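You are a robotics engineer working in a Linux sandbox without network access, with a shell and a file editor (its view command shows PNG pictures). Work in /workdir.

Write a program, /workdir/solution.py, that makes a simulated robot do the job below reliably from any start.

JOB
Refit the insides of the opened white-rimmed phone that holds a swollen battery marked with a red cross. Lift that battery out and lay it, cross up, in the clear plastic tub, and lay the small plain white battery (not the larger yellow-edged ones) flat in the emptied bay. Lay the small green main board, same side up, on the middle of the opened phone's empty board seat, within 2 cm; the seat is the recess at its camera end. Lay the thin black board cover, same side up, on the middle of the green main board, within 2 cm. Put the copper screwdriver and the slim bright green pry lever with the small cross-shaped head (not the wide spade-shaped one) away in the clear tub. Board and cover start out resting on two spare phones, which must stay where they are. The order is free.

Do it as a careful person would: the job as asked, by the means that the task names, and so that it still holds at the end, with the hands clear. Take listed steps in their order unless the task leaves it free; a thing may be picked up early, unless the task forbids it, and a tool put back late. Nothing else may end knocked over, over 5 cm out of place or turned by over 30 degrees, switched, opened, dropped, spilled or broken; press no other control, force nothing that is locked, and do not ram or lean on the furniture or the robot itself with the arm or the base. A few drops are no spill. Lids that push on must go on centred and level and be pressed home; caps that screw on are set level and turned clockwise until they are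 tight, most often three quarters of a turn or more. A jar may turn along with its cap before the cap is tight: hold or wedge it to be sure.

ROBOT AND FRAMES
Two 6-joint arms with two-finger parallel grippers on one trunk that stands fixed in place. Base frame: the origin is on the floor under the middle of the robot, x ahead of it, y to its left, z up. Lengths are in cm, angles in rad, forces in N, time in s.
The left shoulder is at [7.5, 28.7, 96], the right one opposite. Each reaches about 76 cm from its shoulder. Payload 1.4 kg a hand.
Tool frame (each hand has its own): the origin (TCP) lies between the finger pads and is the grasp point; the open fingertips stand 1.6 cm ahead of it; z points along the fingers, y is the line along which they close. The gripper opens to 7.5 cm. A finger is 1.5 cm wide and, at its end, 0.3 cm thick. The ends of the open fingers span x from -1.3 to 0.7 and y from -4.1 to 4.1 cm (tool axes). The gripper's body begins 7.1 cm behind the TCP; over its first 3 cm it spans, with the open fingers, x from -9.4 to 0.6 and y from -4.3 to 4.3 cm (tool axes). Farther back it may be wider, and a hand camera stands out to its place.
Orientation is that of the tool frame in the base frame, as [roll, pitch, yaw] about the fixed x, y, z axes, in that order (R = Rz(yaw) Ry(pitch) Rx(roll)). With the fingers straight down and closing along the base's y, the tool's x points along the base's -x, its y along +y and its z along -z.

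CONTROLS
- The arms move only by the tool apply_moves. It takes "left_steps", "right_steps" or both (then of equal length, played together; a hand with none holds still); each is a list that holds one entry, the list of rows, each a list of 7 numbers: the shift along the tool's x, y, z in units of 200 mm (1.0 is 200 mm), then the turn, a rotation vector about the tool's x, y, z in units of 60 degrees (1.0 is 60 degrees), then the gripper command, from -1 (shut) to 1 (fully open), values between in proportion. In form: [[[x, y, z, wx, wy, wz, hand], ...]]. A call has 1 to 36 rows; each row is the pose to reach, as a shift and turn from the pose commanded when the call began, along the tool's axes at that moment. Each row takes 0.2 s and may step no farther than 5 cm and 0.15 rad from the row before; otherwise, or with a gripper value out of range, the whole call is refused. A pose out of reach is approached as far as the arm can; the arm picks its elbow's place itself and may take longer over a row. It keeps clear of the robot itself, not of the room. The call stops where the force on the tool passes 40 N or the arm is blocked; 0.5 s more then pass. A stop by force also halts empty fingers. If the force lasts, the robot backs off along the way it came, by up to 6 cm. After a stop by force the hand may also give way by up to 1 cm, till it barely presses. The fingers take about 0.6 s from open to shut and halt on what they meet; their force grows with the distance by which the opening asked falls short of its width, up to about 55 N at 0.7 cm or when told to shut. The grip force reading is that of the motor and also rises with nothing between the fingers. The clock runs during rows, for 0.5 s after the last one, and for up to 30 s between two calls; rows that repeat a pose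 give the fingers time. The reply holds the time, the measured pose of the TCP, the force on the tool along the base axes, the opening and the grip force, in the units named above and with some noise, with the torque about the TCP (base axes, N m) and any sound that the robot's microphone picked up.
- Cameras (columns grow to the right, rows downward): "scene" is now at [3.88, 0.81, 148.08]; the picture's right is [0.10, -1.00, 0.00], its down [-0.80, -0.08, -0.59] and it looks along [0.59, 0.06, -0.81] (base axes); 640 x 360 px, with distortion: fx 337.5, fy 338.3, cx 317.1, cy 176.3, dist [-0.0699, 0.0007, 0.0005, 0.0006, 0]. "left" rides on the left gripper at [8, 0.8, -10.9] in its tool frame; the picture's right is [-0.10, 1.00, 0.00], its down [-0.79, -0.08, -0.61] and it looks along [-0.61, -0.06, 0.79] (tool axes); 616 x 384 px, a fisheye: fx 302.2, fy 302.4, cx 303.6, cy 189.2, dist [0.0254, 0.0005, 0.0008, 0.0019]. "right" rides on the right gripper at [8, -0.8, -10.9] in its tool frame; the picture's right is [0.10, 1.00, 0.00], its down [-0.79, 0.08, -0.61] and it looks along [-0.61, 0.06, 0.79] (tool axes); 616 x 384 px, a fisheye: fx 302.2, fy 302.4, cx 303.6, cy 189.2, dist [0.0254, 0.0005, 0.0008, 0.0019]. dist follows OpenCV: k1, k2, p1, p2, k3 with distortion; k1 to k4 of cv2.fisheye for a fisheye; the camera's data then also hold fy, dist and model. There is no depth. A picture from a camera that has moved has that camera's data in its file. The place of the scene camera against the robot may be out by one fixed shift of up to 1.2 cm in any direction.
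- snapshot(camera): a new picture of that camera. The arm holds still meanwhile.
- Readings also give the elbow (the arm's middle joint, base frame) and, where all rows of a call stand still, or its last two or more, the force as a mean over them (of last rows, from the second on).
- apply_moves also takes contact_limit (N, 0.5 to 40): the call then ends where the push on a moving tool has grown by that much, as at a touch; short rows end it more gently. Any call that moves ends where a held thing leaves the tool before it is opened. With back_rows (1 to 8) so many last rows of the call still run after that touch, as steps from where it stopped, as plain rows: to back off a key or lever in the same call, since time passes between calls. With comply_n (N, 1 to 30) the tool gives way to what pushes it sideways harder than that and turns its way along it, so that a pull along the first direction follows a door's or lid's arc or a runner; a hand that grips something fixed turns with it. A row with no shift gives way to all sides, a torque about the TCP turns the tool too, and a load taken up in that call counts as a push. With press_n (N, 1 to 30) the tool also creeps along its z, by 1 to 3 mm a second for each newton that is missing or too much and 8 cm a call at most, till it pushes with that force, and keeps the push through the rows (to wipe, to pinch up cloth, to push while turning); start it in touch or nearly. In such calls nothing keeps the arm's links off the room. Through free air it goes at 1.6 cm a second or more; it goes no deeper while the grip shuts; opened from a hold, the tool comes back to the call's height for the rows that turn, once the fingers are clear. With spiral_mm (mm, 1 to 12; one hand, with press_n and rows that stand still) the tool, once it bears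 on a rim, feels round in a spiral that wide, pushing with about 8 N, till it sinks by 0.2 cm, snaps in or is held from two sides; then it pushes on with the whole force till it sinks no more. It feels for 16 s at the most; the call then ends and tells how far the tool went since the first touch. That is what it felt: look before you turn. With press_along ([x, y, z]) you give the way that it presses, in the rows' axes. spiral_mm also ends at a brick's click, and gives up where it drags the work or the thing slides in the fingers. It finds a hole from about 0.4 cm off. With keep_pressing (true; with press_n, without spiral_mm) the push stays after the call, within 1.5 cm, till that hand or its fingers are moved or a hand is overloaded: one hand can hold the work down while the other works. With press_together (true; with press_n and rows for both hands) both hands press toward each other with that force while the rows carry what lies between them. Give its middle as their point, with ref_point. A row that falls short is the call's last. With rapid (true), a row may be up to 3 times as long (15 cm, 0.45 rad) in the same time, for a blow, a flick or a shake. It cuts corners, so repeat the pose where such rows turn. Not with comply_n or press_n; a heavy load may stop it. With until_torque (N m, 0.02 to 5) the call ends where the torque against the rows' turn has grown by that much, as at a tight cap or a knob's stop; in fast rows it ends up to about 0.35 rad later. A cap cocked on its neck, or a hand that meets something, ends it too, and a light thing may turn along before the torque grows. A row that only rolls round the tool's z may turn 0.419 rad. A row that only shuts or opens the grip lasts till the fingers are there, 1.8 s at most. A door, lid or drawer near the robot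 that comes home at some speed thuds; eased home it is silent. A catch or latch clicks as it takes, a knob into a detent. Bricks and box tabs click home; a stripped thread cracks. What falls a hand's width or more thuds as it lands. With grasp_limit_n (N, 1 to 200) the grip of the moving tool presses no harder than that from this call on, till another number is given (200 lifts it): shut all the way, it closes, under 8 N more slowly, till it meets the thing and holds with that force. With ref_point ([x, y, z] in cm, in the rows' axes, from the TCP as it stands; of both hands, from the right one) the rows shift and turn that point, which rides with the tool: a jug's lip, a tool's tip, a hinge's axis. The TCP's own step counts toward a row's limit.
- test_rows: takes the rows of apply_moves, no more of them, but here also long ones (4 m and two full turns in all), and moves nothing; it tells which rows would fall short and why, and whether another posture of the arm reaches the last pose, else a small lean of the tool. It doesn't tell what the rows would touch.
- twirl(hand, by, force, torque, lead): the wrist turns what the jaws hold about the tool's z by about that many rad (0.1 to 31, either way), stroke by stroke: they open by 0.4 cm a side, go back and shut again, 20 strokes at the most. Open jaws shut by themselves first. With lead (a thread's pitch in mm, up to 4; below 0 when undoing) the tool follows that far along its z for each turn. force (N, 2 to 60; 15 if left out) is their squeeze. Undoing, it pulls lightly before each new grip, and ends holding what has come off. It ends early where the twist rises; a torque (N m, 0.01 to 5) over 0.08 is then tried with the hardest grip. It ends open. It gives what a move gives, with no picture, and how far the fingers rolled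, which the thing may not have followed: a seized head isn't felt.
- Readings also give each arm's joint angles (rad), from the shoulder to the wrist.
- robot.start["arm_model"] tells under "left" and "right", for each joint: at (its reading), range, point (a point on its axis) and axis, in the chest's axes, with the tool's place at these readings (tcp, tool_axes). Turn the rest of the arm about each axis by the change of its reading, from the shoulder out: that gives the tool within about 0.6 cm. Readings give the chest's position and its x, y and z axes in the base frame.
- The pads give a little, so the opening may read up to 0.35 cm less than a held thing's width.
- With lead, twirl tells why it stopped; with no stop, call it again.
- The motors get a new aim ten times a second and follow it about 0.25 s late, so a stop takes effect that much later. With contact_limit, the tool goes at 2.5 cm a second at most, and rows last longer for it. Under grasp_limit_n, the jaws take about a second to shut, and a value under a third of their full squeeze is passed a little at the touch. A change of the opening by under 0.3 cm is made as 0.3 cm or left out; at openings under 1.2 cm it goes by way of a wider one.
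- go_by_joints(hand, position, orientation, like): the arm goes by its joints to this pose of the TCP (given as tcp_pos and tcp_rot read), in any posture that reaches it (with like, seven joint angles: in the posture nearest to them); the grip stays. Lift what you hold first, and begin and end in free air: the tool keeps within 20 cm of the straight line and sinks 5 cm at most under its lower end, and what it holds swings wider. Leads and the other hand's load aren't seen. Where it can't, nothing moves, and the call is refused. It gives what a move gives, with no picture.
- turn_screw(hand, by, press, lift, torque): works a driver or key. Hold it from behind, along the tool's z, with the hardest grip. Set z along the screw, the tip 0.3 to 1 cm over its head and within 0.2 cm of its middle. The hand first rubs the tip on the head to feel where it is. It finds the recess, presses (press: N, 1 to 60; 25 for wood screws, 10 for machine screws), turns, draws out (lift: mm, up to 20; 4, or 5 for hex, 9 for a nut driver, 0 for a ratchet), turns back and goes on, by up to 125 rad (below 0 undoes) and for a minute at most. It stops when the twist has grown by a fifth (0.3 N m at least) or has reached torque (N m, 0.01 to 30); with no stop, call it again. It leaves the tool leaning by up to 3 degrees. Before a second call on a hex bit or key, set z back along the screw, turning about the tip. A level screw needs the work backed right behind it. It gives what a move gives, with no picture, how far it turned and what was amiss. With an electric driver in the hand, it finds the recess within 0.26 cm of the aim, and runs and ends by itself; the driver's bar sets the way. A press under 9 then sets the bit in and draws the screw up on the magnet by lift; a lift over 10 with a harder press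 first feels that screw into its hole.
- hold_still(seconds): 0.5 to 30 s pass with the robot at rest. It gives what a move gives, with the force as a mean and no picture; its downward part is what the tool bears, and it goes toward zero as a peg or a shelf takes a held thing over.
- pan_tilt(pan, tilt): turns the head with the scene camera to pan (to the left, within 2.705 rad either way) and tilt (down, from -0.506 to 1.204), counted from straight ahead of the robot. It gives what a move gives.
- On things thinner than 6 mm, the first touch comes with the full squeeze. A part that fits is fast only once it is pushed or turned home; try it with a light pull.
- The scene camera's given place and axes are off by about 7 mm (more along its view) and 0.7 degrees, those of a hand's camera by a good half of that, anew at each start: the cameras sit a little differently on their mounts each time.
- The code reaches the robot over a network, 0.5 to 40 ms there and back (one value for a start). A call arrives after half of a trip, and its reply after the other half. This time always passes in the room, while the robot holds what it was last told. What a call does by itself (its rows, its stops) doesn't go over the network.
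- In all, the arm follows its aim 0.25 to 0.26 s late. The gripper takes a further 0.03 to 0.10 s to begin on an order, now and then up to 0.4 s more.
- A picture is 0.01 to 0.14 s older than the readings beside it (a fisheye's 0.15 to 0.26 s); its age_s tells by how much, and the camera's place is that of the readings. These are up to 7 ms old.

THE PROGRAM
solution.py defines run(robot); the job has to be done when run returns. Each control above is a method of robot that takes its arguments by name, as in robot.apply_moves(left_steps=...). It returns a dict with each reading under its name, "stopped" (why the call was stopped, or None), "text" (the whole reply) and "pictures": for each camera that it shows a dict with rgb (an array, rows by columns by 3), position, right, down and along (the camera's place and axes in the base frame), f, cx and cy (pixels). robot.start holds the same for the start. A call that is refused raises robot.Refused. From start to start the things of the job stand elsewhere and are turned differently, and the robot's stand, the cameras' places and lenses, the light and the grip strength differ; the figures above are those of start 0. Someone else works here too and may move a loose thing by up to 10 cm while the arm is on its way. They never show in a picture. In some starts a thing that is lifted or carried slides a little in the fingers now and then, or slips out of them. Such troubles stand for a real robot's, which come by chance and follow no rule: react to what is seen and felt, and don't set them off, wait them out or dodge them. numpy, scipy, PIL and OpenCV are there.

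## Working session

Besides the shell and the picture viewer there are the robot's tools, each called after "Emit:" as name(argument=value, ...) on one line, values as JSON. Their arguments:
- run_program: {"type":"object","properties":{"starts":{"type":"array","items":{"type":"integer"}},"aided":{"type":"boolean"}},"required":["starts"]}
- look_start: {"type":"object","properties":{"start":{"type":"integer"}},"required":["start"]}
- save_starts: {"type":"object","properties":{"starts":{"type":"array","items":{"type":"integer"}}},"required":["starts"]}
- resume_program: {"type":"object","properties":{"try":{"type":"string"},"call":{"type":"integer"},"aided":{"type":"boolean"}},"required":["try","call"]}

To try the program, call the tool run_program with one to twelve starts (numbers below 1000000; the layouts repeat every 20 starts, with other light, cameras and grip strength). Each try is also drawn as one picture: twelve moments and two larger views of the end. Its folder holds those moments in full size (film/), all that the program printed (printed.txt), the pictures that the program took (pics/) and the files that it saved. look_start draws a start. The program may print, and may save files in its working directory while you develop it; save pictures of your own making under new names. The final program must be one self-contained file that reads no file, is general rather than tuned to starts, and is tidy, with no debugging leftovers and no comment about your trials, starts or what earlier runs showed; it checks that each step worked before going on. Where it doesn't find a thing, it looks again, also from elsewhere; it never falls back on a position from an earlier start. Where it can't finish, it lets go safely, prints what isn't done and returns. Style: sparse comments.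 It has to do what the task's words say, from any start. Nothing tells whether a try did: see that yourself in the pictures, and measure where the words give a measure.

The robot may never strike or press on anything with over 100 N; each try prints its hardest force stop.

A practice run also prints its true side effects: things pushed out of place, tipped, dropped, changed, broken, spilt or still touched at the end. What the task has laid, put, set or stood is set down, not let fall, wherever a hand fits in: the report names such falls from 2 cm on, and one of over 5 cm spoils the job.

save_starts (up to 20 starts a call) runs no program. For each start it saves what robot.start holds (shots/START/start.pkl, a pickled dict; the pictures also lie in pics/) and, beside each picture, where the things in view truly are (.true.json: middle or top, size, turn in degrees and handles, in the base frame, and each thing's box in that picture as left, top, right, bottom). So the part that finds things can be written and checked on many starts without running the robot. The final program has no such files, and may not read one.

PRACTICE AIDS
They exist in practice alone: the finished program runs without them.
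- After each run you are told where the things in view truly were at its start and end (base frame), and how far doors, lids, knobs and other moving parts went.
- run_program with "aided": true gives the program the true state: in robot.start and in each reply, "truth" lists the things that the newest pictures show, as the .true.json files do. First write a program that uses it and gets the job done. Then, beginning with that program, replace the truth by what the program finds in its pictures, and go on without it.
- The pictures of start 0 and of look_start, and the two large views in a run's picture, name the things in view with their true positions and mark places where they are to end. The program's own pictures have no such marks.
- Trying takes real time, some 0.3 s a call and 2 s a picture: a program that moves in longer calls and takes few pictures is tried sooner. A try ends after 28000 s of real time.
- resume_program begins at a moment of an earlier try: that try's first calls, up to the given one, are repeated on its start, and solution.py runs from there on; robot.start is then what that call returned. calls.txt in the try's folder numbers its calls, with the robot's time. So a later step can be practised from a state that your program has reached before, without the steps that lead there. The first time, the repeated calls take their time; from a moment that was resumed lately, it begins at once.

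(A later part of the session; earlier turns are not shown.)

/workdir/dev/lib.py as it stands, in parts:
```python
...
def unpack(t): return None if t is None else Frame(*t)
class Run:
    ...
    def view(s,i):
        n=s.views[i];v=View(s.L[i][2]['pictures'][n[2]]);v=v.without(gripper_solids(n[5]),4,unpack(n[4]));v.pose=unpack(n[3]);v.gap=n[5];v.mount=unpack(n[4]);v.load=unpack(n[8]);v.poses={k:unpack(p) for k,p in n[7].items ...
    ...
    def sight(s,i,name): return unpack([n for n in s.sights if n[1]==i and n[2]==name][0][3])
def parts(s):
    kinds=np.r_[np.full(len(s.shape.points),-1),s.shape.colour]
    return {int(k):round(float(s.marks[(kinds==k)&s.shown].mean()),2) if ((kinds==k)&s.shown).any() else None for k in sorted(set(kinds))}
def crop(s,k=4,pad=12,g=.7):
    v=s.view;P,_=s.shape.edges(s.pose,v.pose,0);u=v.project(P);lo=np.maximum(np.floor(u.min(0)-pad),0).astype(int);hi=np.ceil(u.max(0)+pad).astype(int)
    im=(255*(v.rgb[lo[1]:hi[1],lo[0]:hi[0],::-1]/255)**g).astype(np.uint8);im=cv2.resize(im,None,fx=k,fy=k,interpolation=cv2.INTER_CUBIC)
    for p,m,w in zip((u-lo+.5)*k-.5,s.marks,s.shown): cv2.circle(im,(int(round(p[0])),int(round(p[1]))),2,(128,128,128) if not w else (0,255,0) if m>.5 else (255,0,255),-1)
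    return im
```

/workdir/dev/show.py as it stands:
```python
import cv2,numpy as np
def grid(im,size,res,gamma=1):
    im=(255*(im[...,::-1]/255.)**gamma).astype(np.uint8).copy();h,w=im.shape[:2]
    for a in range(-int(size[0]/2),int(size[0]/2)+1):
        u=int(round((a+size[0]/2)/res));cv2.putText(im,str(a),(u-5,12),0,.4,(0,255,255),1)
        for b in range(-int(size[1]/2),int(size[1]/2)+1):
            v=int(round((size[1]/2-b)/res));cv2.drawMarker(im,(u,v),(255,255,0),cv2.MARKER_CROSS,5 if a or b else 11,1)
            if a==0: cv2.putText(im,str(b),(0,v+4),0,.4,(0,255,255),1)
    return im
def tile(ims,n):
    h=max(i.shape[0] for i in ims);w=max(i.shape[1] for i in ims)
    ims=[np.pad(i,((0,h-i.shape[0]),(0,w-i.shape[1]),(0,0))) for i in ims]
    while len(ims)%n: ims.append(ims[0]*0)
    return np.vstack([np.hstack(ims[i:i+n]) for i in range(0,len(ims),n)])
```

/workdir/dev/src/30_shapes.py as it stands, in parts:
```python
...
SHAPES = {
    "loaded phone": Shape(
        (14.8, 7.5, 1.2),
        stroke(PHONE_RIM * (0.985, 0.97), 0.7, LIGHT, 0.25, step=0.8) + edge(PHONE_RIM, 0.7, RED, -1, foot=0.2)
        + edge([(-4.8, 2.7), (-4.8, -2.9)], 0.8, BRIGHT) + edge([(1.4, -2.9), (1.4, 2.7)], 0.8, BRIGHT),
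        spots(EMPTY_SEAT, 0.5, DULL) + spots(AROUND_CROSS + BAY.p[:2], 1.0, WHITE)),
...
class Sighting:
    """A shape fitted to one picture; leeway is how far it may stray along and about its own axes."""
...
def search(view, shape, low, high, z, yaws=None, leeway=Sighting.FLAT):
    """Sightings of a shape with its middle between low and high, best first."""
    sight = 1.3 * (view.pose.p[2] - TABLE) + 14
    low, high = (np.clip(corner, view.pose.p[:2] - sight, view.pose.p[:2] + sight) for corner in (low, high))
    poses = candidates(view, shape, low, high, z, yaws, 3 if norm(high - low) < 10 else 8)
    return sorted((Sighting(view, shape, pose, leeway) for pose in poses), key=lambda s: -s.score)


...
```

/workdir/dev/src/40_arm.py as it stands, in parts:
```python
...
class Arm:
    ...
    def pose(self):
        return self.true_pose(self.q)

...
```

View /workdir/runs/014_start40/film.png

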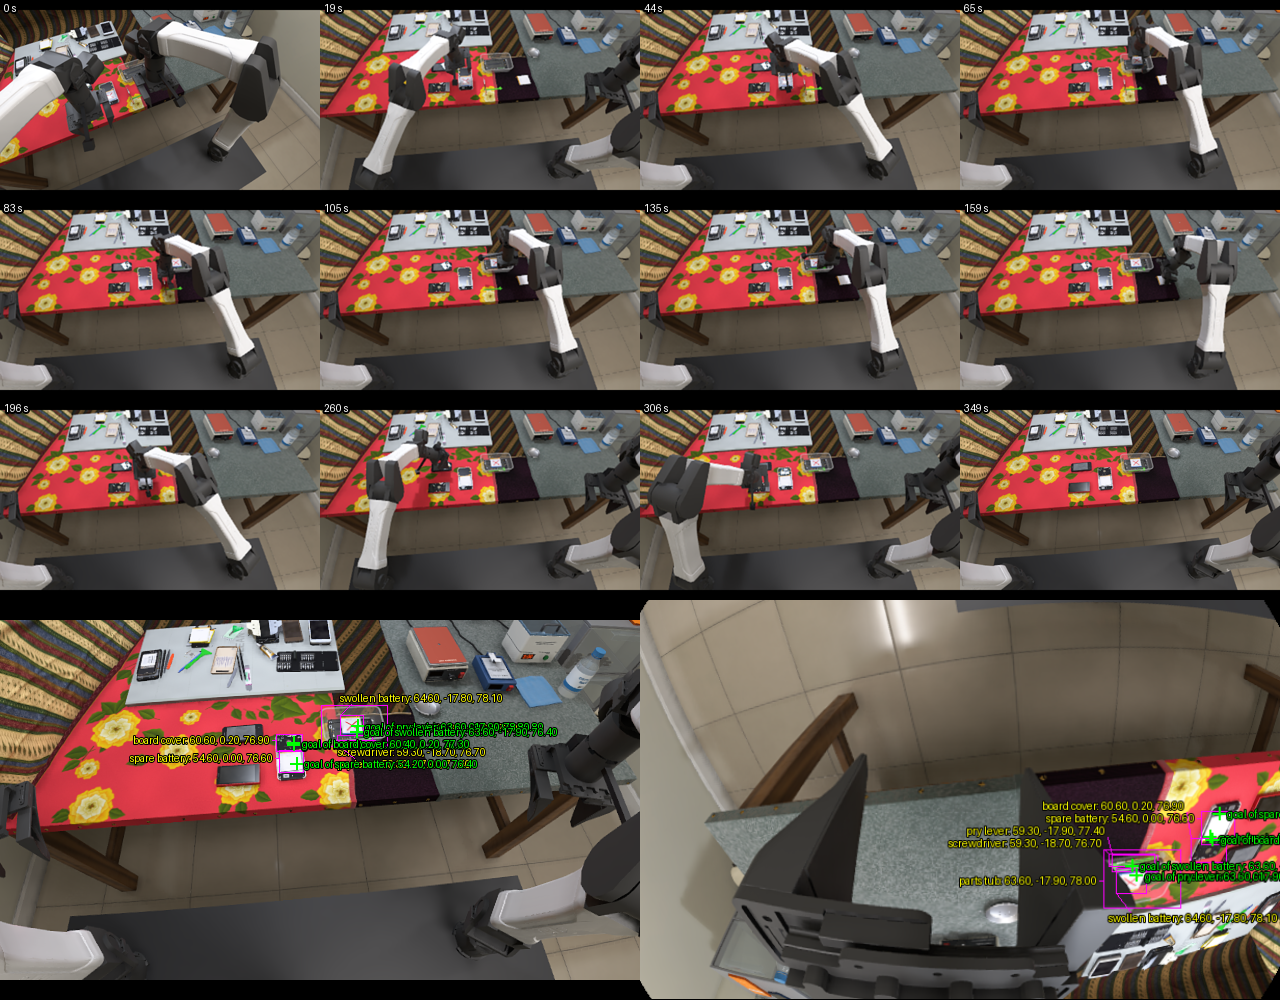

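```bash
cd /workdir; sed -n '/===== white/,/===== main/p' runs/014_start46/out.txt | grep -v ' view \|flat/slid\|lower' | cut -c1-170 | head -150
```

```text
[160] ===== white battery
[160]   plan white battery right 1.18 lean 18.0 width 5.8 phone [-1.87 -0.12  0.35] 0.0
[162]     see white battery near score 0.96 seen 1.0 [ 41.67 -28.8   75.95] yaw -44.65 tilt 0.0 true [41.5, -28.7, 76.2] [76.0, 76.4]
[164]     see white battery near score 0.93 seen 1.0 [ 41.66 -28.82  75.97] yaw -44.72 tilt 0.0 true [41.5, -28.7, 76.2] [76.0, 76.4]
[164]    hover [-0.14 -0.07  0.01 -0.01  0.14  0.2 ]
[167]     see white battery near score 0.85 seen 1.0 [ 41.71 -28.81  75.97] yaw -44.76 tilt 0.0 true [41.5, -28.7, 76.2] [76.0, 76.4]
[167]    touch [-0.13 -0.05 -0.03  0.03  0.25 -0.15] tip [ 41.83 -28.86  76.  ]
[169]    gripped 5.76
[171]    lifted 5.74 0.03
[172]     see white battery held score 0.78 seen 0.81 [ 41.1  -28.87  76.94] yaw -44.68 tilt 1.05 true [40.8, -28.8, 77.2] [76.9, 77.5]
[174]     see white battery held score 0.78 seen 0.81 [49.3  -0.53 78.38] yaw -0.14 tilt 0.43 true [49.1, -0.3, 78.6] [78.3, 78.8]
[174]     see phone near score 0.71 seen 0.58 [51.72 -0.14 76.  ] yaw 0.85 tilt 0.0 true [51.2, 0.1, 76.4] [76.0, 76.7]
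[176]     see white battery held score 0.84 seen 0.81 [49.59 -0.29 77.4 ] yaw 0.86 tilt 0.38 true [49.4, -0.1, 77.6] [77.3, 77.8]
[176]     see phone near score 0.74 seen 0.63 [51.7  -0.13 76.  ] yaw 0.87 tilt 0.0 true [51.2, 0.1, 76.4] [76.0, 76.7]
[176]    hover [ 0.24  0.02  0.25  0.34 -0.16  0.01]
[178]     see white battery held score 0.8 seen 0.81 [49.83 -0.18 77.03] yaw 1.09 tilt 0.36 true [49.6, 0.0, 77.2] [77.0, 77.5]
[178]     see phone near score 0.66 seen 0.63 [51.69 -0.12 76.  ] yaw 0.81 tilt 0.0 true [51.2, 0.1, 76.4] [76.0, 76.7]
[178]    hover [-0.02 -0.09 -0.13  0.01  0.36 -0.29]
[183]     see phone near score 0.87 seen 0.99 [51.7 -0.1 76. ] yaw 0.87 tilt 0.0 true [51.2, 0.1, 76.4] [76.0, 76.7]
[183]     see white battery near score 0.67 seen 1.0 [49.09 -0.83 77.15] yaw 0.9 tilt 0.0 true [49.6, 0.0, 76.6] [76.3, 76.8]
[183]    off [-0.97 -0.5   1.09] -0.42 1.64 [-0.34 -0.33  0.12  0.09] [-0.73 -0.16 -0.75 -0.27]
[183]   plan white battery right 3.33 lean 18.0 width 5.8 phone [-1.87 -0.12  0.35] 0.0
[185]     see white battery near score 0.69 seen 1.0 [49.07 -0.86 77.24] yaw 0.88 tilt 0.0 true [49.6, 0.0, 76.6] [76.3, 76.8]
[185]     see white battery wide score 0.69 seen 1.0 [49.07 -0.86 77.24] yaw 0.91 tilt 0.0 true [49.6, 0.0, 76.6] [76.3, 76.8]
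[189]     see white battery near score 0.73 seen 1.0 [48.14 -0.7  77.75] yaw 1.0 tilt 0.0 true [49.6, 0.0, 76.6] [76.3, 76.8]
[189]    hover [-0.94  0.14  0.39 -0.03  0.05  0.24]
[192]     see white battery near score 0.71 seen 1.0 [47.98 -0.7  77.77] yaw 1.05 tilt 0.0 true [49.6, 0.0, 76.6] [76.3, 76.8]
[192]    hover [-0.19  0.2   0.29  0.03  0.05  0.22]
[194]     see white battery near score 0.71 seen 1.0 [47.97 -0.68 77.76] yaw 1.05 tilt 0.0 true [49.6, 0.0, 76.6] [76.3, 76.8]
[194]    hover [ 0.02  0.    0.24  0.01 -0.03  0.07]
[199]     see white battery near score 0.78 seen 0.86 [48.54  0.1  77.2 ] yaw 0.03 tilt 0.0 true [49.8, 0.2, 76.6] [76.3, 76.8]
[199]    touch [ 0.41  0.58  0.46 -0.37  0.56 -1.08] tip [48.13 -0.48 76.75]
[201]     see white battery near score 0.65 seen 1.0 [48.24  0.26 77.64] yaw 0.49 tilt 0.0 true [49.8, 0.2, 76.6] [76.3, 76.8]
[201]    hover [-0.26  0.26  0.53 -0.07 -0.02  0.39]
[206]     see white battery near score 0.69 seen 1.0 [48.22  0.27 77.73] yaw 0.69 tilt 0.0 true [49.8, 0.2, 76.6] [76.3, 76.8]
[206]    hover [-0.01 -0.05 -0.08 -0.17  0.02 -0.02]
[211]     see white battery near score 0.84 seen 0.85 [48.5  -0.38 77.23] yaw 0.58 tilt 0.0 true [49.8, 0.2, 76.6] [76.3, 76.8]
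[211]    touch [ 0.28 -0.7   0.83 -0.18  0.16 -0.04] tip [48.22  0.32 76.4 ]
[215]     see white battery near score 0.66 seen 1.0 [48.55 -0.26 77.4 ] yaw 1.19 tilt 0.0 true [49.8, -0.3, 76.6] [76.3, 76.8]
[215]    hover [ 0.18  0.25  0.44  0.34 -0.33  0.49]
[218]     see white battery near score 0.65 seen 1.0 [48.25 -0.22 77.66] yaw 2.61 tilt 0.0 true [49.8, -0.3, 76.6] [76.3, 76.8]
[218]    hover [-0.37  0.05  0.19  0.23  0.21  1.41]
[223]     see white battery near score 0.76 seen 0.86 [48.45 -0.88 77.25] yaw 2.95 tilt 0.0 true [49.8, -0.2, 76.6] [76.3, 76.8]
[223]    touch [ 0.03 -0.75  0.86 -0.28  0.66  0.31] tip [48.38 -0.13 76.39]
[226]     see white battery near score 0.73 seen 0.94 [48.49 -0.49 77.39] yaw 2.69 tilt 0.0 true [49.7, -0.4, 76.6] [76.3, 76.8]
[226]    hover [ 0.21  0.41  0.48  0.31 -0.23 -0.33]
[230]     see white battery near score 0.7 seen 1.0 [48.39 -0.43 77.53] yaw 3.79 tilt 0.0 true [49.7, -0.4, 76.6] [76.3, 76.8]
[230]    hover [-0.14  0.14  0.08  0.03 -0.03  1.15]
[235]     see white battery near score 0.8 seen 0.86 [48.55 -1.06 77.18] yaw 3.78 tilt 0.0 true [49.7, -0.4, 76.6] [76.3, 76.8]
[235]    touch [ 0.26 -0.64  0.81  0.18 -0.05 -0.11] tip [48.24 -0.44 76.37]
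[246]    gripped 0.0
[246] TROUBLE white battery the fingers missed the white battery
[250]     see white battery near score 0.66 seen 1.0 [50.01 -1.03 76.35] yaw 5.35 tilt 0.0 true [49.8, -0.8, 76.6] [76.3, 76.8]
[250]     see white battery wide score 0.66 seen 1.0 [50.01 -1.04 76.34] yaw 5.45 tilt 0.0 true [49.8, -0.8, 76.6] [76.3, 76.8]
[250]    off [ 0.28 -0.8  -0.17] 4.65 1.44 [ 0.42 -0.07  0.43 -0.08] [-1.03 -1.13 -0.51 -0.57]
[250]   plan white battery right 4.34 lean 18.0 width 5.8 phone [-1.87 -0.12  0.35] 0.0
[252]     see white battery near score 0.8 seen 1.0 [50.09 -1.06 76.33] yaw 5.59 tilt 0.0 true [49.8, -0.8, 76.6] [76.3, 76.8]
[252]     see white battery wide score 0.8 seen 1.0 [50.09 -1.06 76.33] yaw 5.59 tilt 0.0 true [49.8, -0.8, 76.6] [76.3, 76.8]
[254]     see white battery near score 0.77 seen 1.0 [50.   -1.08 76.36] yaw 5.5 tilt 0.0 true [49.8, -0.8, 76.6] [76.3, 76.8]
[254]    hover [-0.14 -0.05 -0.19 -0.16  0.02 -0.26]
[258]     see white battery near score 0.79 seen 0.99 [49.93 -1.01 76.4 ] yaw 5.26 tilt 0.0 true [49.8, -0.8, 76.6] [76.3, 76.8]
[258]    touch [-0.27 -0.14 -0.3  -0.64  0.92 -0.26] tip [50.19 -0.84 76.7 ]
[260]    gripped 5.72
[262]    lifted 5.72 0.08
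[263]     see white battery held score 0.72 seen 0.85 [49.43 -1.05 77.05] yaw 5.07 tilt 1.27 true [49.4, -0.8, 77.2] [76.9, 77.6]
[265]     see white battery held score 0.73 seen 0.85 [49.81 -0.27 78.53] yaw 1.4 tilt 0.43 true [49.7, -0.1, 78.6] [78.4, 78.9]
[265]     see phone near score 0.77 seen 0.57 [51.82 -0.83 76.  ] yaw 4.91 tilt 0.0 true [51.3, -0.7, 76.4] [76.0, 76.7]
[268]     see white battery held score 0.78 seen 0.85 [49.59 -1.1  77.36] yaw 4.86 tilt 0.69 true [49.5, -0.9, 77.4] [77.2, 77.7]
[268]     see phone near score 0.7 seen 0.66 [51.77 -0.87 76.  ] yaw 4.88 tilt 0.0 true [51.3, -0.7, 76.4] [76.0, 76.7]
[268]    hover [ 0.32 -0.08  0.3   0.17 -0.67  0.01]
[276]     see white battery held score 0.68 seen 0.85 [49.94 -1.2  76.65] yaw 4.47 tilt 0.12 true [49.9, -1.0, 76.7] [76.5, 77.0]
[276]     see phone near score 0.77 seen 0.64 [51.72 -0.86 76.  ] yaw 4.73 tilt 0.0 true [51.3, -0.7, 76.4] [76.0, 76.7]
[276]    hover [-0.07  0.07  0.05  0.    0.12  0.26]
[281]     see phone near score 0.86 seen 0.99 [51.84 -0.83 76.  ] yaw 4.94 tilt 0.0 true [51.3, -0.7, 76.4] [76.0, 76.7]
[281]     see white battery near score 0.9 seen 1.0 [50.21 -1.2  76.32] yaw 4.89 tilt 0.0 true [49.9, -1.0, 76.6] [76.3, 76.8]
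[281]    off [ 0.22 -0.1  -0.04] -0.2 0.47 [0.2  0.19 0.21 0.18] [-0.08 -0.11 -0.11 -0.12]
[281] ===== main board
```

```bash
cd /workdir/dev; cat > t.py <<'E'
from lib import *
r=Run('014_start46');ims=[];n='white battery'
for i in (183,211,250,254):
    v=r.view(i);p=r.sight(i,n);s=Sighting(v,SHAPES[n],p,Sighting.LEVEL);print(i,s.score,s.pose.p,parts(s),v.pose.p)
    ims.append(crop(s,2,25))
    s=search(v,SHAPES[n],p.p[:2]-2,p.p[:2]+2,76.4,(p.yaw-.1,p.yaw+.1),Sighting.LEVEL)[0];print(i,s.score,s.pose.p,parts(s))
    ims.append(crop(s,2,25))
cv2.imwrite('/tmp/a.png',tile(ims,4))
E
python3 t.py
```

```text
183 0.6581747494852168 [49.09 -0.83 77.15] {-1: 0.66, 0: 1.0} [39.34 -1.23 89.8 ]
183 0.8819506584179508 [49.91 -0.15 76.35] {-1: 0.88, 0: 1.0}
211 0.7995369383795423 [48.5  -0.38 77.23] {-1: 0.83, 0: 0.98} [37.85 -0.4  85.77]
211 0.8329881150030856 [49.76 -0.1  76.46] {-1: 0.86, 0: 0.99}
250 0.652065155506688 [50.01 -1.03 76.35] {-1: 0.65, 0: 1.0} [39.42 -2.66 94.34]
250 0.6490909465547975 [50.01 -1.03 76.34] {-1: 0.65, 0: 1.0}
254 0.7698579950151095 [50.   -1.08 76.37] {-1: 0.77, 0: 1.0} [39.9  -2.65 87.15]
254 0.7562124268393329 [50.   -1.08 76.37] {-1: 0.76, 0: 1.0}
```

View /tmp/a.png

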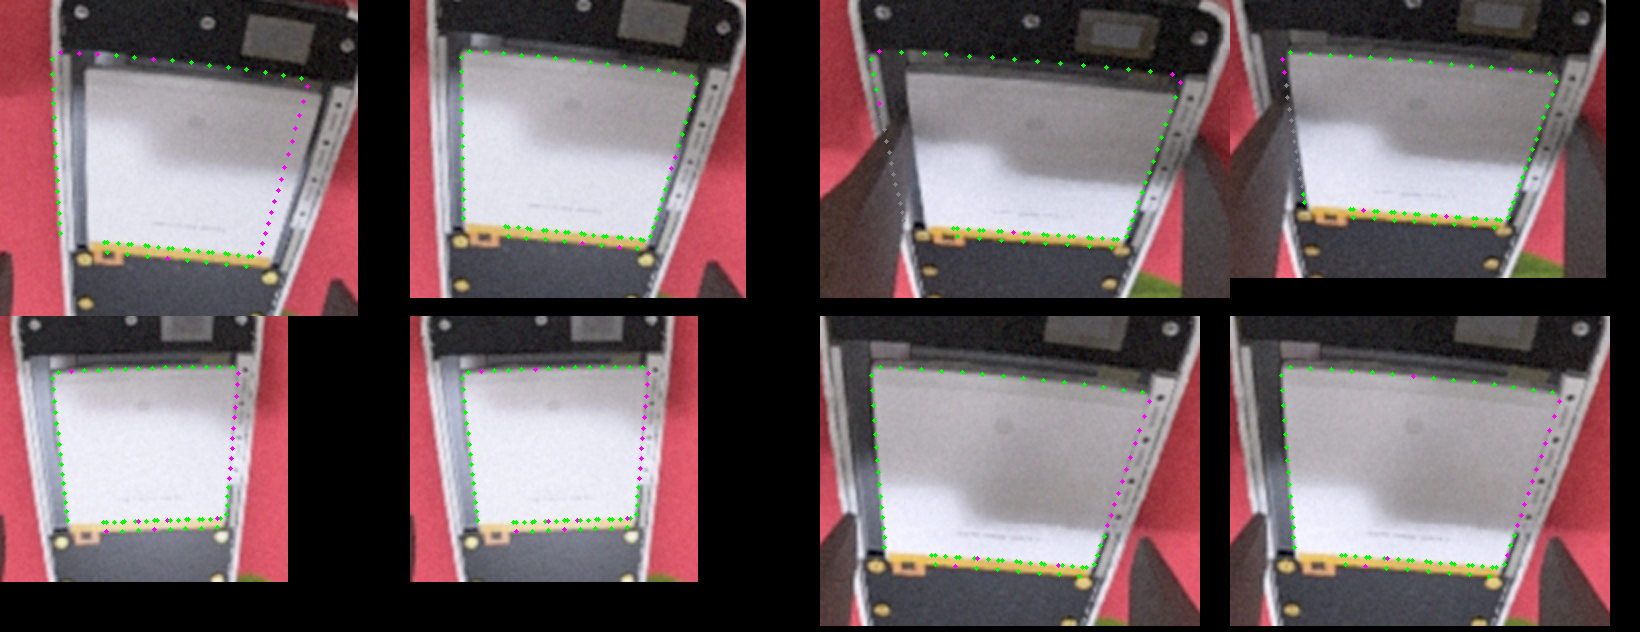

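```bash
cd /workdir; for s in 41 49 50; do echo == $s; grep -v ' view \|flat/slid\|lower' runs/014_start$s/out.txt | grep -B14 -A8 TROUBLE | cut -c1-190 | head -30; done
```

```text
== 41
[80]     see tub wide score 0.68 seen 0.63 [ 46.63 -19.79  76.  ] yaw 101.99 tilt 0.0 true [47.3, -19.1, 78.0] [76.0, 80.0]
[82]     see pry lever held score 0.58 seen 0.45 [ 42.93 -20.68  79.35] yaw 101.68 tilt 0.34 true [43.7, -20.0, 79.6] [79.3, 79.9]
[82]     see tub near score 0.72 seen 0.62 [ 46.55 -19.78  76.  ] yaw 101.79 tilt 0.0 true [47.3, -19.1, 78.0] [76.0, 80.0]
[82]    hover [-0.15 -0.17 -0.2  -0.34  0.05  0.11]
[84]     see pry lever held score 0.51 seen 0.45 [ 42.86 -20.47  77.95] yaw 102.32 tilt 0.1 true [43.6, -19.8, 78.2] [77.9, 78.5]
[84]     see tub near score 0.67 seen 0.6 [ 46.59 -19.79  76.  ] yaw 101.97 tilt 0.0 true [47.3, -19.1, 78.0] [76.0, 80.0]
[84]    hover [ 0.11 -0.11 -0.1  -0.09  0.03 -0.35]
[89]     see tub near score 0.64 seen 0.82 [ 46.61 -19.79  76.  ] yaw 102.06 tilt 0.0 true [47.3, -19.1, 78.0] [76.0, 80.0]
[89]     see pry lever near score 0.26 seen 1.0 [ 42.65 -20.64  77.1 ] yaw 102.42 tilt 0.0 true [43.1, -19.9, 77.4] [76.4, 78.4]
[89] ===== white battery
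[89]   plan white battery right 0.3 lean -0.0 width 5.8 phone [-1.87 -0.12  0.35] 0.0
[92]     see white battery near score 0.88 seen 1.0 [ 31.46 -29.07  76.06] yaw 102.16 tilt 0.0 true [32.3, -28.6, 76.2] [76.0, 76.4]
[94]     see white battery near score 0.0 seen 0.96 [ 32.98 -30.79  76.1 ] yaw 101.34 tilt 0.0 true [33.3, -37.9, 76.2] [76.0, 76.4]
[94]     see white battery wide score 0.28 seen 0.72 [ 29.52 -36.17  76.18] yaw -91.21 tilt 0.0 true [33.3, -37.9, 76.2] [76.0, 76.4]
[94] TROUBLE white battery the white battery is not where it was
[97]     see white battery near score 0.0 seen 1.0 [ 31.53 -28.61  76.02] yaw 98.03 tilt 0.0 true [33.3, -37.9, 76.2] [76.0, 76.4]
[97]     see white battery wide score 0.76 seen 1.0 [ 32.44 -38.4   75.85] yaw 109.61 tilt 0.0 true [33.3, -37.9, 76.2] [76.0, 76.4]
[97]    off [ -5.6  -42.83  -0.45] 110.78 1.03 [  1.19  -4.12  -7.51 -12.84] [-41.7  -49.47 -35.79 -43.59]
[97]   plan white battery right 3.77 lean -0.0 width 5.8 None [40.57 -5.55 76.  ] 2.34
[99]     see white battery near score 0.78 seen 1.0 [ 32.1  -38.34  75.8 ] yaw 109.43 tilt 0.0 true [33.3, -37.9, 76.2] [76.0, 76.4]
[99]     see white battery wide score 0.82 seen 1.0 [ 32.1  -38.34  75.8 ] yaw 109.42 tilt 0.0 true [33.3, -37.9, 76.2] [76.0, 76.4]
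[101]     see white battery near score 0.83 seen 1.0 [ 32.05 -38.37  75.84] yaw 109.28 tilt 0.0 true [33.3, -37.9, 76.2] [76.0, 76.4]
[101]    hover [-0.02 -0.06  0.07  0.12 -0.1   0.13]
== 49
[230]     see white battery near score 0.63 seen 1.0 [44.05  9.91 77.55] yaw 0.98 tilt 0.0 true [44.6, 10.1, 76.6] [76.3, 76.8]
[230]     see white battery wide score 0.63 seen 1.0 [44.05  9.91 77.55] yaw 0.98 tilt 0.0 true [44.6, 10.1, 76.6] [76.3, 76.8]
[232]     see white battery near score 0.74 seen 1.0 [43.66  9.93 77.36] yaw 0.85 tilt 0.0 true [44.6, 10.1, 76.6] [76.3, 76.8]
[232]    hover [-0.39  0.03 -0.45  0.05 -0.   -0.24]
[234]     see white battery near score 0.85 seen 0.92 [43.61  9.51 77.38] yaw 1.12 tilt 0.0 true [44.6, 10.1, 76.6] [76.3, 76.8]
[234]    hover [-0.1  -0.53  0.17 -0.15 -0.36  0.11]
[236]     see white battery near score 0.81 seen 1.0 [43.59  9.48 77.41] yaw 0.9 tilt 0.0 true [44.6, 10.1, 76.6] [76.3, 76.8]
[236]    hover [ 0.08 -0.05  0.14 -0.1  -0.27 -0.3 ]
[241]     see white battery near score 0.8 seen 0.88 [43.63  9.48 77.27] yaw 0.93 tilt 0.0 true [44.6, 10.0, 76.6] [76.3, 76.8]
[241]    touch [0.   0.06 0.58 0.15 0.09 0.15] tip [43.03  9.41 76.7 ]
[243]    gripped 5.75
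[245]    lifted 5.73 -0.77
[246]     see white battery held score 0.75 seen 0.76 [43.36  9.28 77.61] yaw -1.31 tilt 6.26 true [44.3, 9.8, 77.0] [76.3, 77.8]
[247] !! apply_moves stopped in row 4 (left hand): the held thing left the tool; the comman {}
[247] TROUBLE white battery the left arm stopped short: stopped in row 4 (left hand): the held thing left the tool; the commanded pose is now the measured one
[253]     see white battery near score 0.6 seen 1.0 [44.55  9.82 76.18] yaw 0.13 tilt 0.0 true [44.8, 10.3, 76.6] [76.3, 76.8]
[253]     see white battery wide score 0.6 seen 1.0 [44.55  9.82 76.17] yaw 0.21 tilt 0.0 true [44.8, 10.3, 76.6] [76.3, 76.8]
[253]     see white battery near score 0.61 seen 1.0 [44.12 10.13 77.6 ] yaw 0.07 tilt 0.0 true [44.8, 10.3, 76.6] [76.3, 76.8]
[253]     see white battery wide score 0.62 seen 1.0 [43.74 10.06 77.93] yaw -89.69 tilt 0.0 true [44.8, 10.3, 76.6] [76.3, 76.8]
[258]     see white battery near score 0.59 seen 1.0 [44.53  9.82 76.17] yaw 0.1 tilt 0.0 true [44.8, 10.3, 76.6] [76.3, 76.8]
[258]     see white battery wide score 0.56 seen 1.0 [44.53  9.82 76.17] yaw 0.16 tilt 0.0 true [44.8, 10.3, 76.6] [76.3, 76.8]
[258]     see white battery near score 0.61 seen 1.0 [44.15 10.15 77.62] yaw -0.1 tilt 0.0 true [44.8, 10.3, 76.6] [76.3, 76.8]
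[258]     see white battery wide score 0.67 seen 1.0 [43.77 10.08 77.99] yaw -89.5 tilt 0.0 true [44.8, 10.3, 76.6] [76.3, 76.8]
== 50
[96]    hover [ 0.06  0.17 -0.19  0.24  0.2  -0.19]
[98]     see pry lever held score 0.78 seen 0.41 [ 49.66 -25.29  77.94] yaw 105.56 tilt 0.23 true [47.9, -26.6, 78.3] [78.0, 78.5]
[98]     see tub near score 0.57 seen 0.41 [ 53.62 -25.07  76.  ] yaw 106.54 tilt 0.0 true [51.6, -25.6, 78.0] [76.0, 80.0]
[98]    hover [-0.91  0.04 -0.09  0.18  0.13  0.98]
[100]     see pry lever held score 0.75 seen 0.42 [ 49.87 -25.95  77.93] yaw 106.92 tilt 0.29 true [48.1, -27.2, 78.3] [78.0, 78.5]
[100]     see tub near score 0.56 seen 0.4 [ 53.37 -24.19  76.  ] yaw 106.19 tilt 0.0 true [51.6, -25.6, 78.0] [76.0, 80.0]
[100]    hover [ 0.71  0.05 -0.08  0.13  0.26 -0.72]
[102]     see pry lever held score 0.75 seen 0.41 [ 49.6  -25.57  77.82] yaw 105.82 tilt 0.23 true [47.8, -26.9, 78.2] [77.9, 78.4]
[102]     see tub near score 0.52 seen 0.39 [ 53.41 -24.2   76.  ] yaw 106.43 tilt 0.0 true [51.6, -25.6, 78.0] [76.0, 80.0]
[102]    hover [ 0.24 -0.14  0.03 -0.07  0.22  0.61]
[107]     see tub near score 0.6 seen 0.6 [ 53.54 -24.37  76.  ] yaw 105.69 tilt 0.0 true [51.6, -25.6, 78.0] [76.0, 80.0]
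[107]     see pry lever near score 0.31 seen 1.0 [ 49.49 -25.71  77.1 ] yaw 105.62 tilt 0.0 true [47.4, -27.0, 77.1] [75.8, 78.4]
[107] ===== white battery
[107]   plan white battery right 0.36 lean -0.0 width 5.8 phone [-1.87 -0.12  0.35] 0.0
[108] TROUBLE white battery the right arm stopped short: None
[113]     see white battery near score 0.9 seen 1.0 [ 38.69 -27.3   75.92] yaw -95.83 tilt 0.0 true [36.8, -28.7, 76.2] [76.0, 76.4]
[113]    off [ -7.07 -28.25  -0.48] -96.91 1.01 [ -6.47  -0.82 -13.72  -8.06] [-21.9  -28.36 -28.18 -34.67]
[113]   plan white battery right 0.36 lean -0.0 width 5.8 phone [-1.87 -0.12  0.35] 0.0
[115]     see white battery near score 0.9 seen 1.0 [ 38.61 -27.35  75.97] yaw -95.93 tilt 0.0 true [36.8, -28.7, 76.2] [76.0, 76.4]
[118]     see white battery near score 0.91 seen 1.0 [ 38.58 -27.37  76.  ] yaw -95.93 tilt 0.0 true [36.8, -28.7, 76.2] [76.0, 76.4]
[118]    hover [ 0.04 -0.    0.13 -0.03 -0.03 -0.  ]
[121]     see white battery near score 0.87 seen 0.95 [ 38.53 -27.31  75.9 ] yaw -95.79 tilt 0.0 true [36.8, -28.7, 76.2] [76.0, 76.4]
[121]    touch [-0.07 -0.06  0.    0.09 -0.2   0.25] tip [ 38.64 -26.79  75.9 ]
```

```bash
cd /workdir; sed -n '/^\[258\]/,/===== main/p' runs/014_start49/out.txt | grep -v ' view \|flat/slid\|lower' | cut -c1-170 | head -40; cd dev; cat > t.py <<'E'
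from lib import *
r=Run('014_start50');print(r.L[108][2]['text'][:600]);print(np.array(r.L[108][1]['right_steps'][0])[::3]);print(r.L[106][2]['right_joint angles'],r.L[108][2]['right_joint angles'])
r=Run('014_start49');ims=[];n='white battery'
for i in (230,234,253,258):
    v=r.view(i);p=unpack([x for x in r.sights if x[1]==i][-1][3]);s=Sighting(v,SHAPES[n],p,Sighting.LEVEL);print(i,s.score,s.pose.p,parts(s),v.pose.p)
    ims.append(crop(s,2,25))
    s=search(v,SHAPES[n],p.p[:2]-2,p.p[:2]+2,76.4,(-.1,.1),Sighting.LEVEL)[0];print(i,s.score,s.pose.p,parts(s))
    ims.append(crop(s,2,25))
cv2.imwrite('/tmp/a.png',tile(ims,4))
E
python3 t.py
```

```text
[258]     see white battery near score 0.59 seen 1.0 [44.53  9.82 76.17] yaw 0.1 tilt 0.0 true [44.8, 10.3, 76.6] [76.3, 76.8]
[258]     see white battery wide score 0.56 seen 1.0 [44.53  9.82 76.17] yaw 0.16 tilt 0.0 true [44.8, 10.3, 76.6] [76.3, 76.8]
[258]     see white battery near score 0.61 seen 1.0 [44.15 10.15 77.62] yaw -0.1 tilt 0.0 true [44.8, 10.3, 76.6] [76.3, 76.8]
[258]     see white battery wide score 0.67 seen 1.0 [43.77 10.08 77.99] yaw -89.5 tilt 0.0 true [44.8, 10.3, 76.6] [76.3, 76.8]
[260]     see white battery near score 0.72 seen 1.0 [54.51 -5.75 76.48] yaw 2.04 tilt 0.0 true [44.8, 10.3, 76.6] [76.3, 76.8]
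[260]     see white battery wide score 0.37 seen 1.0 [ 58.   -17.25  74.96] yaw -179.29 tilt 0.0 true [44.8, 10.3, 76.6] [76.3, 76.8]
[260]     see white battery near score 0.35 seen 1.0 [54.43 -3.83 76.51] yaw 2.02 tilt 0.0 true [44.8, 10.3, 76.6] [76.3, 76.8]
[260]     see white battery wide score 0.72 seen 1.0 [54.5  -5.76 76.49] yaw 1.97 tilt 0.0 true [44.8, 10.3, 76.6] [76.3, 76.8]
[262]     see white battery near score 0.89 seen 1.0 [44.52  9.89 76.32] yaw 0.11 tilt 0.0 true [44.8, 10.3, 76.6] [76.3, 76.8]
[262]    off [ 0.2   0.26 -0.02] -0.86 0.16 [0.16 0.25 0.15 0.23] [0.32 0.32 0.23 0.22]
[262] ===== main board
clock: 185.3
left_tcp_pos: [22.04, 44.1, 99.95]
left_tcp_rot: [3.138, 0.0, -2.842]
left_contact_force: [0.0, 0.5, 0.8]
left_moment: [0.06, 0.0, 0.01]
left_finger_gap: 7.5
left_grasp_force: 0.1
left_joint angles: [-0.648, -0.066, 0.0, 1.813, 1.395, 1.574, -0.347]
left_elbow: [6.22, 30.11, 122.32]
right_tcp_pos: [37.5, -28.41, 84.91]
right_tcp_rot: [3.112, -0.04, 1.745]
right_contact_force: [0.8, 1.3, -0.8]
right_moment: [0.0, 0.05, -0.01]
right_finger_gap: 7.46
right_grasp_force: 0.1
right_joint angles: [-0.108, 0.309, 0.0, 2.018, 0.798, 1.524, 1.288]
right_elbow: [15.97, -31.11, 121.19]
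right 
[[-0.    0.01 -0.06 -0.01 -0.    0.    1.  ]
 [-0.    0.04 -0.02 -0.02 -0.    0.16  1.  ]
 [-0.    0.08 -0.02 -0.02 -0.    0.36  1.  ]
 [-0.01  0.12 -0.02 -0.02 -0.    0.61  1.  ]
 [-0.01  0.16 -0.02 -0.02 -0.    0.88  1.  ]
 [-0.01  0.2  -0.05 -0.   -0.01  1.17  1.  ]
 [-0.02  0.25 -0.06  0.   -0.01  1.48  1.  ]
 [-0.02  0.3  -0.06  0.   -0.01  1.8   1.  ]
 [-0.02  0.35 -0.06  0.   -0.02  2.11  1.  ]
 [-0.03  0.4  -0.06  0.   -0.02  2.42  1.  ]
 [-0.03  0.45 -0.06  0.   -0.03  2.7   1.  ]
 [-0.03  0.49 -0.06 -0.   -0.03  2.95  1.  ]]
[0.176, 0.639, 0.0, 1.567, 0.939, 1.534, -1.667] [-0.108, 0.309, 0.0, 2.018, 0.798, 1.524, 1.288]
230 0.6151713951460349 [44.05  9.91 77.55] {-1: 0.62, 0: 1.0} [35.76 10.73 95.49]
230 0.4795859400416081 [44.42  8.88 76.33] {-1: 0.52, 0: 0.93}
234 0.818251951328946 [43.61  9.51 77.38] {-1: 0.83, 0: 1.0} [35.37 10.99 91.81]
234 0.8935502351799671 [44.43  9.63 76.32] {-1: 0.89, 0: 1.0}
253 0.5812935030045223 [43.73 10.06 77.96] {-1: 0.58, 0: 1.0} [35.58 11.08 96.67]
253 0.5886415335652094 [44.54  9.82 76.19] {-1: 0.59, 0: 1.0}
258 0.6543071961079144 [43.77 10.09 77.98] {-1: 0.65, 0: 1.0} [36.25 11.45 96.81]
258 0.5295642379507145 [44.5   8.82 76.27] {-1: 0.56, 0: 0.95}
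```

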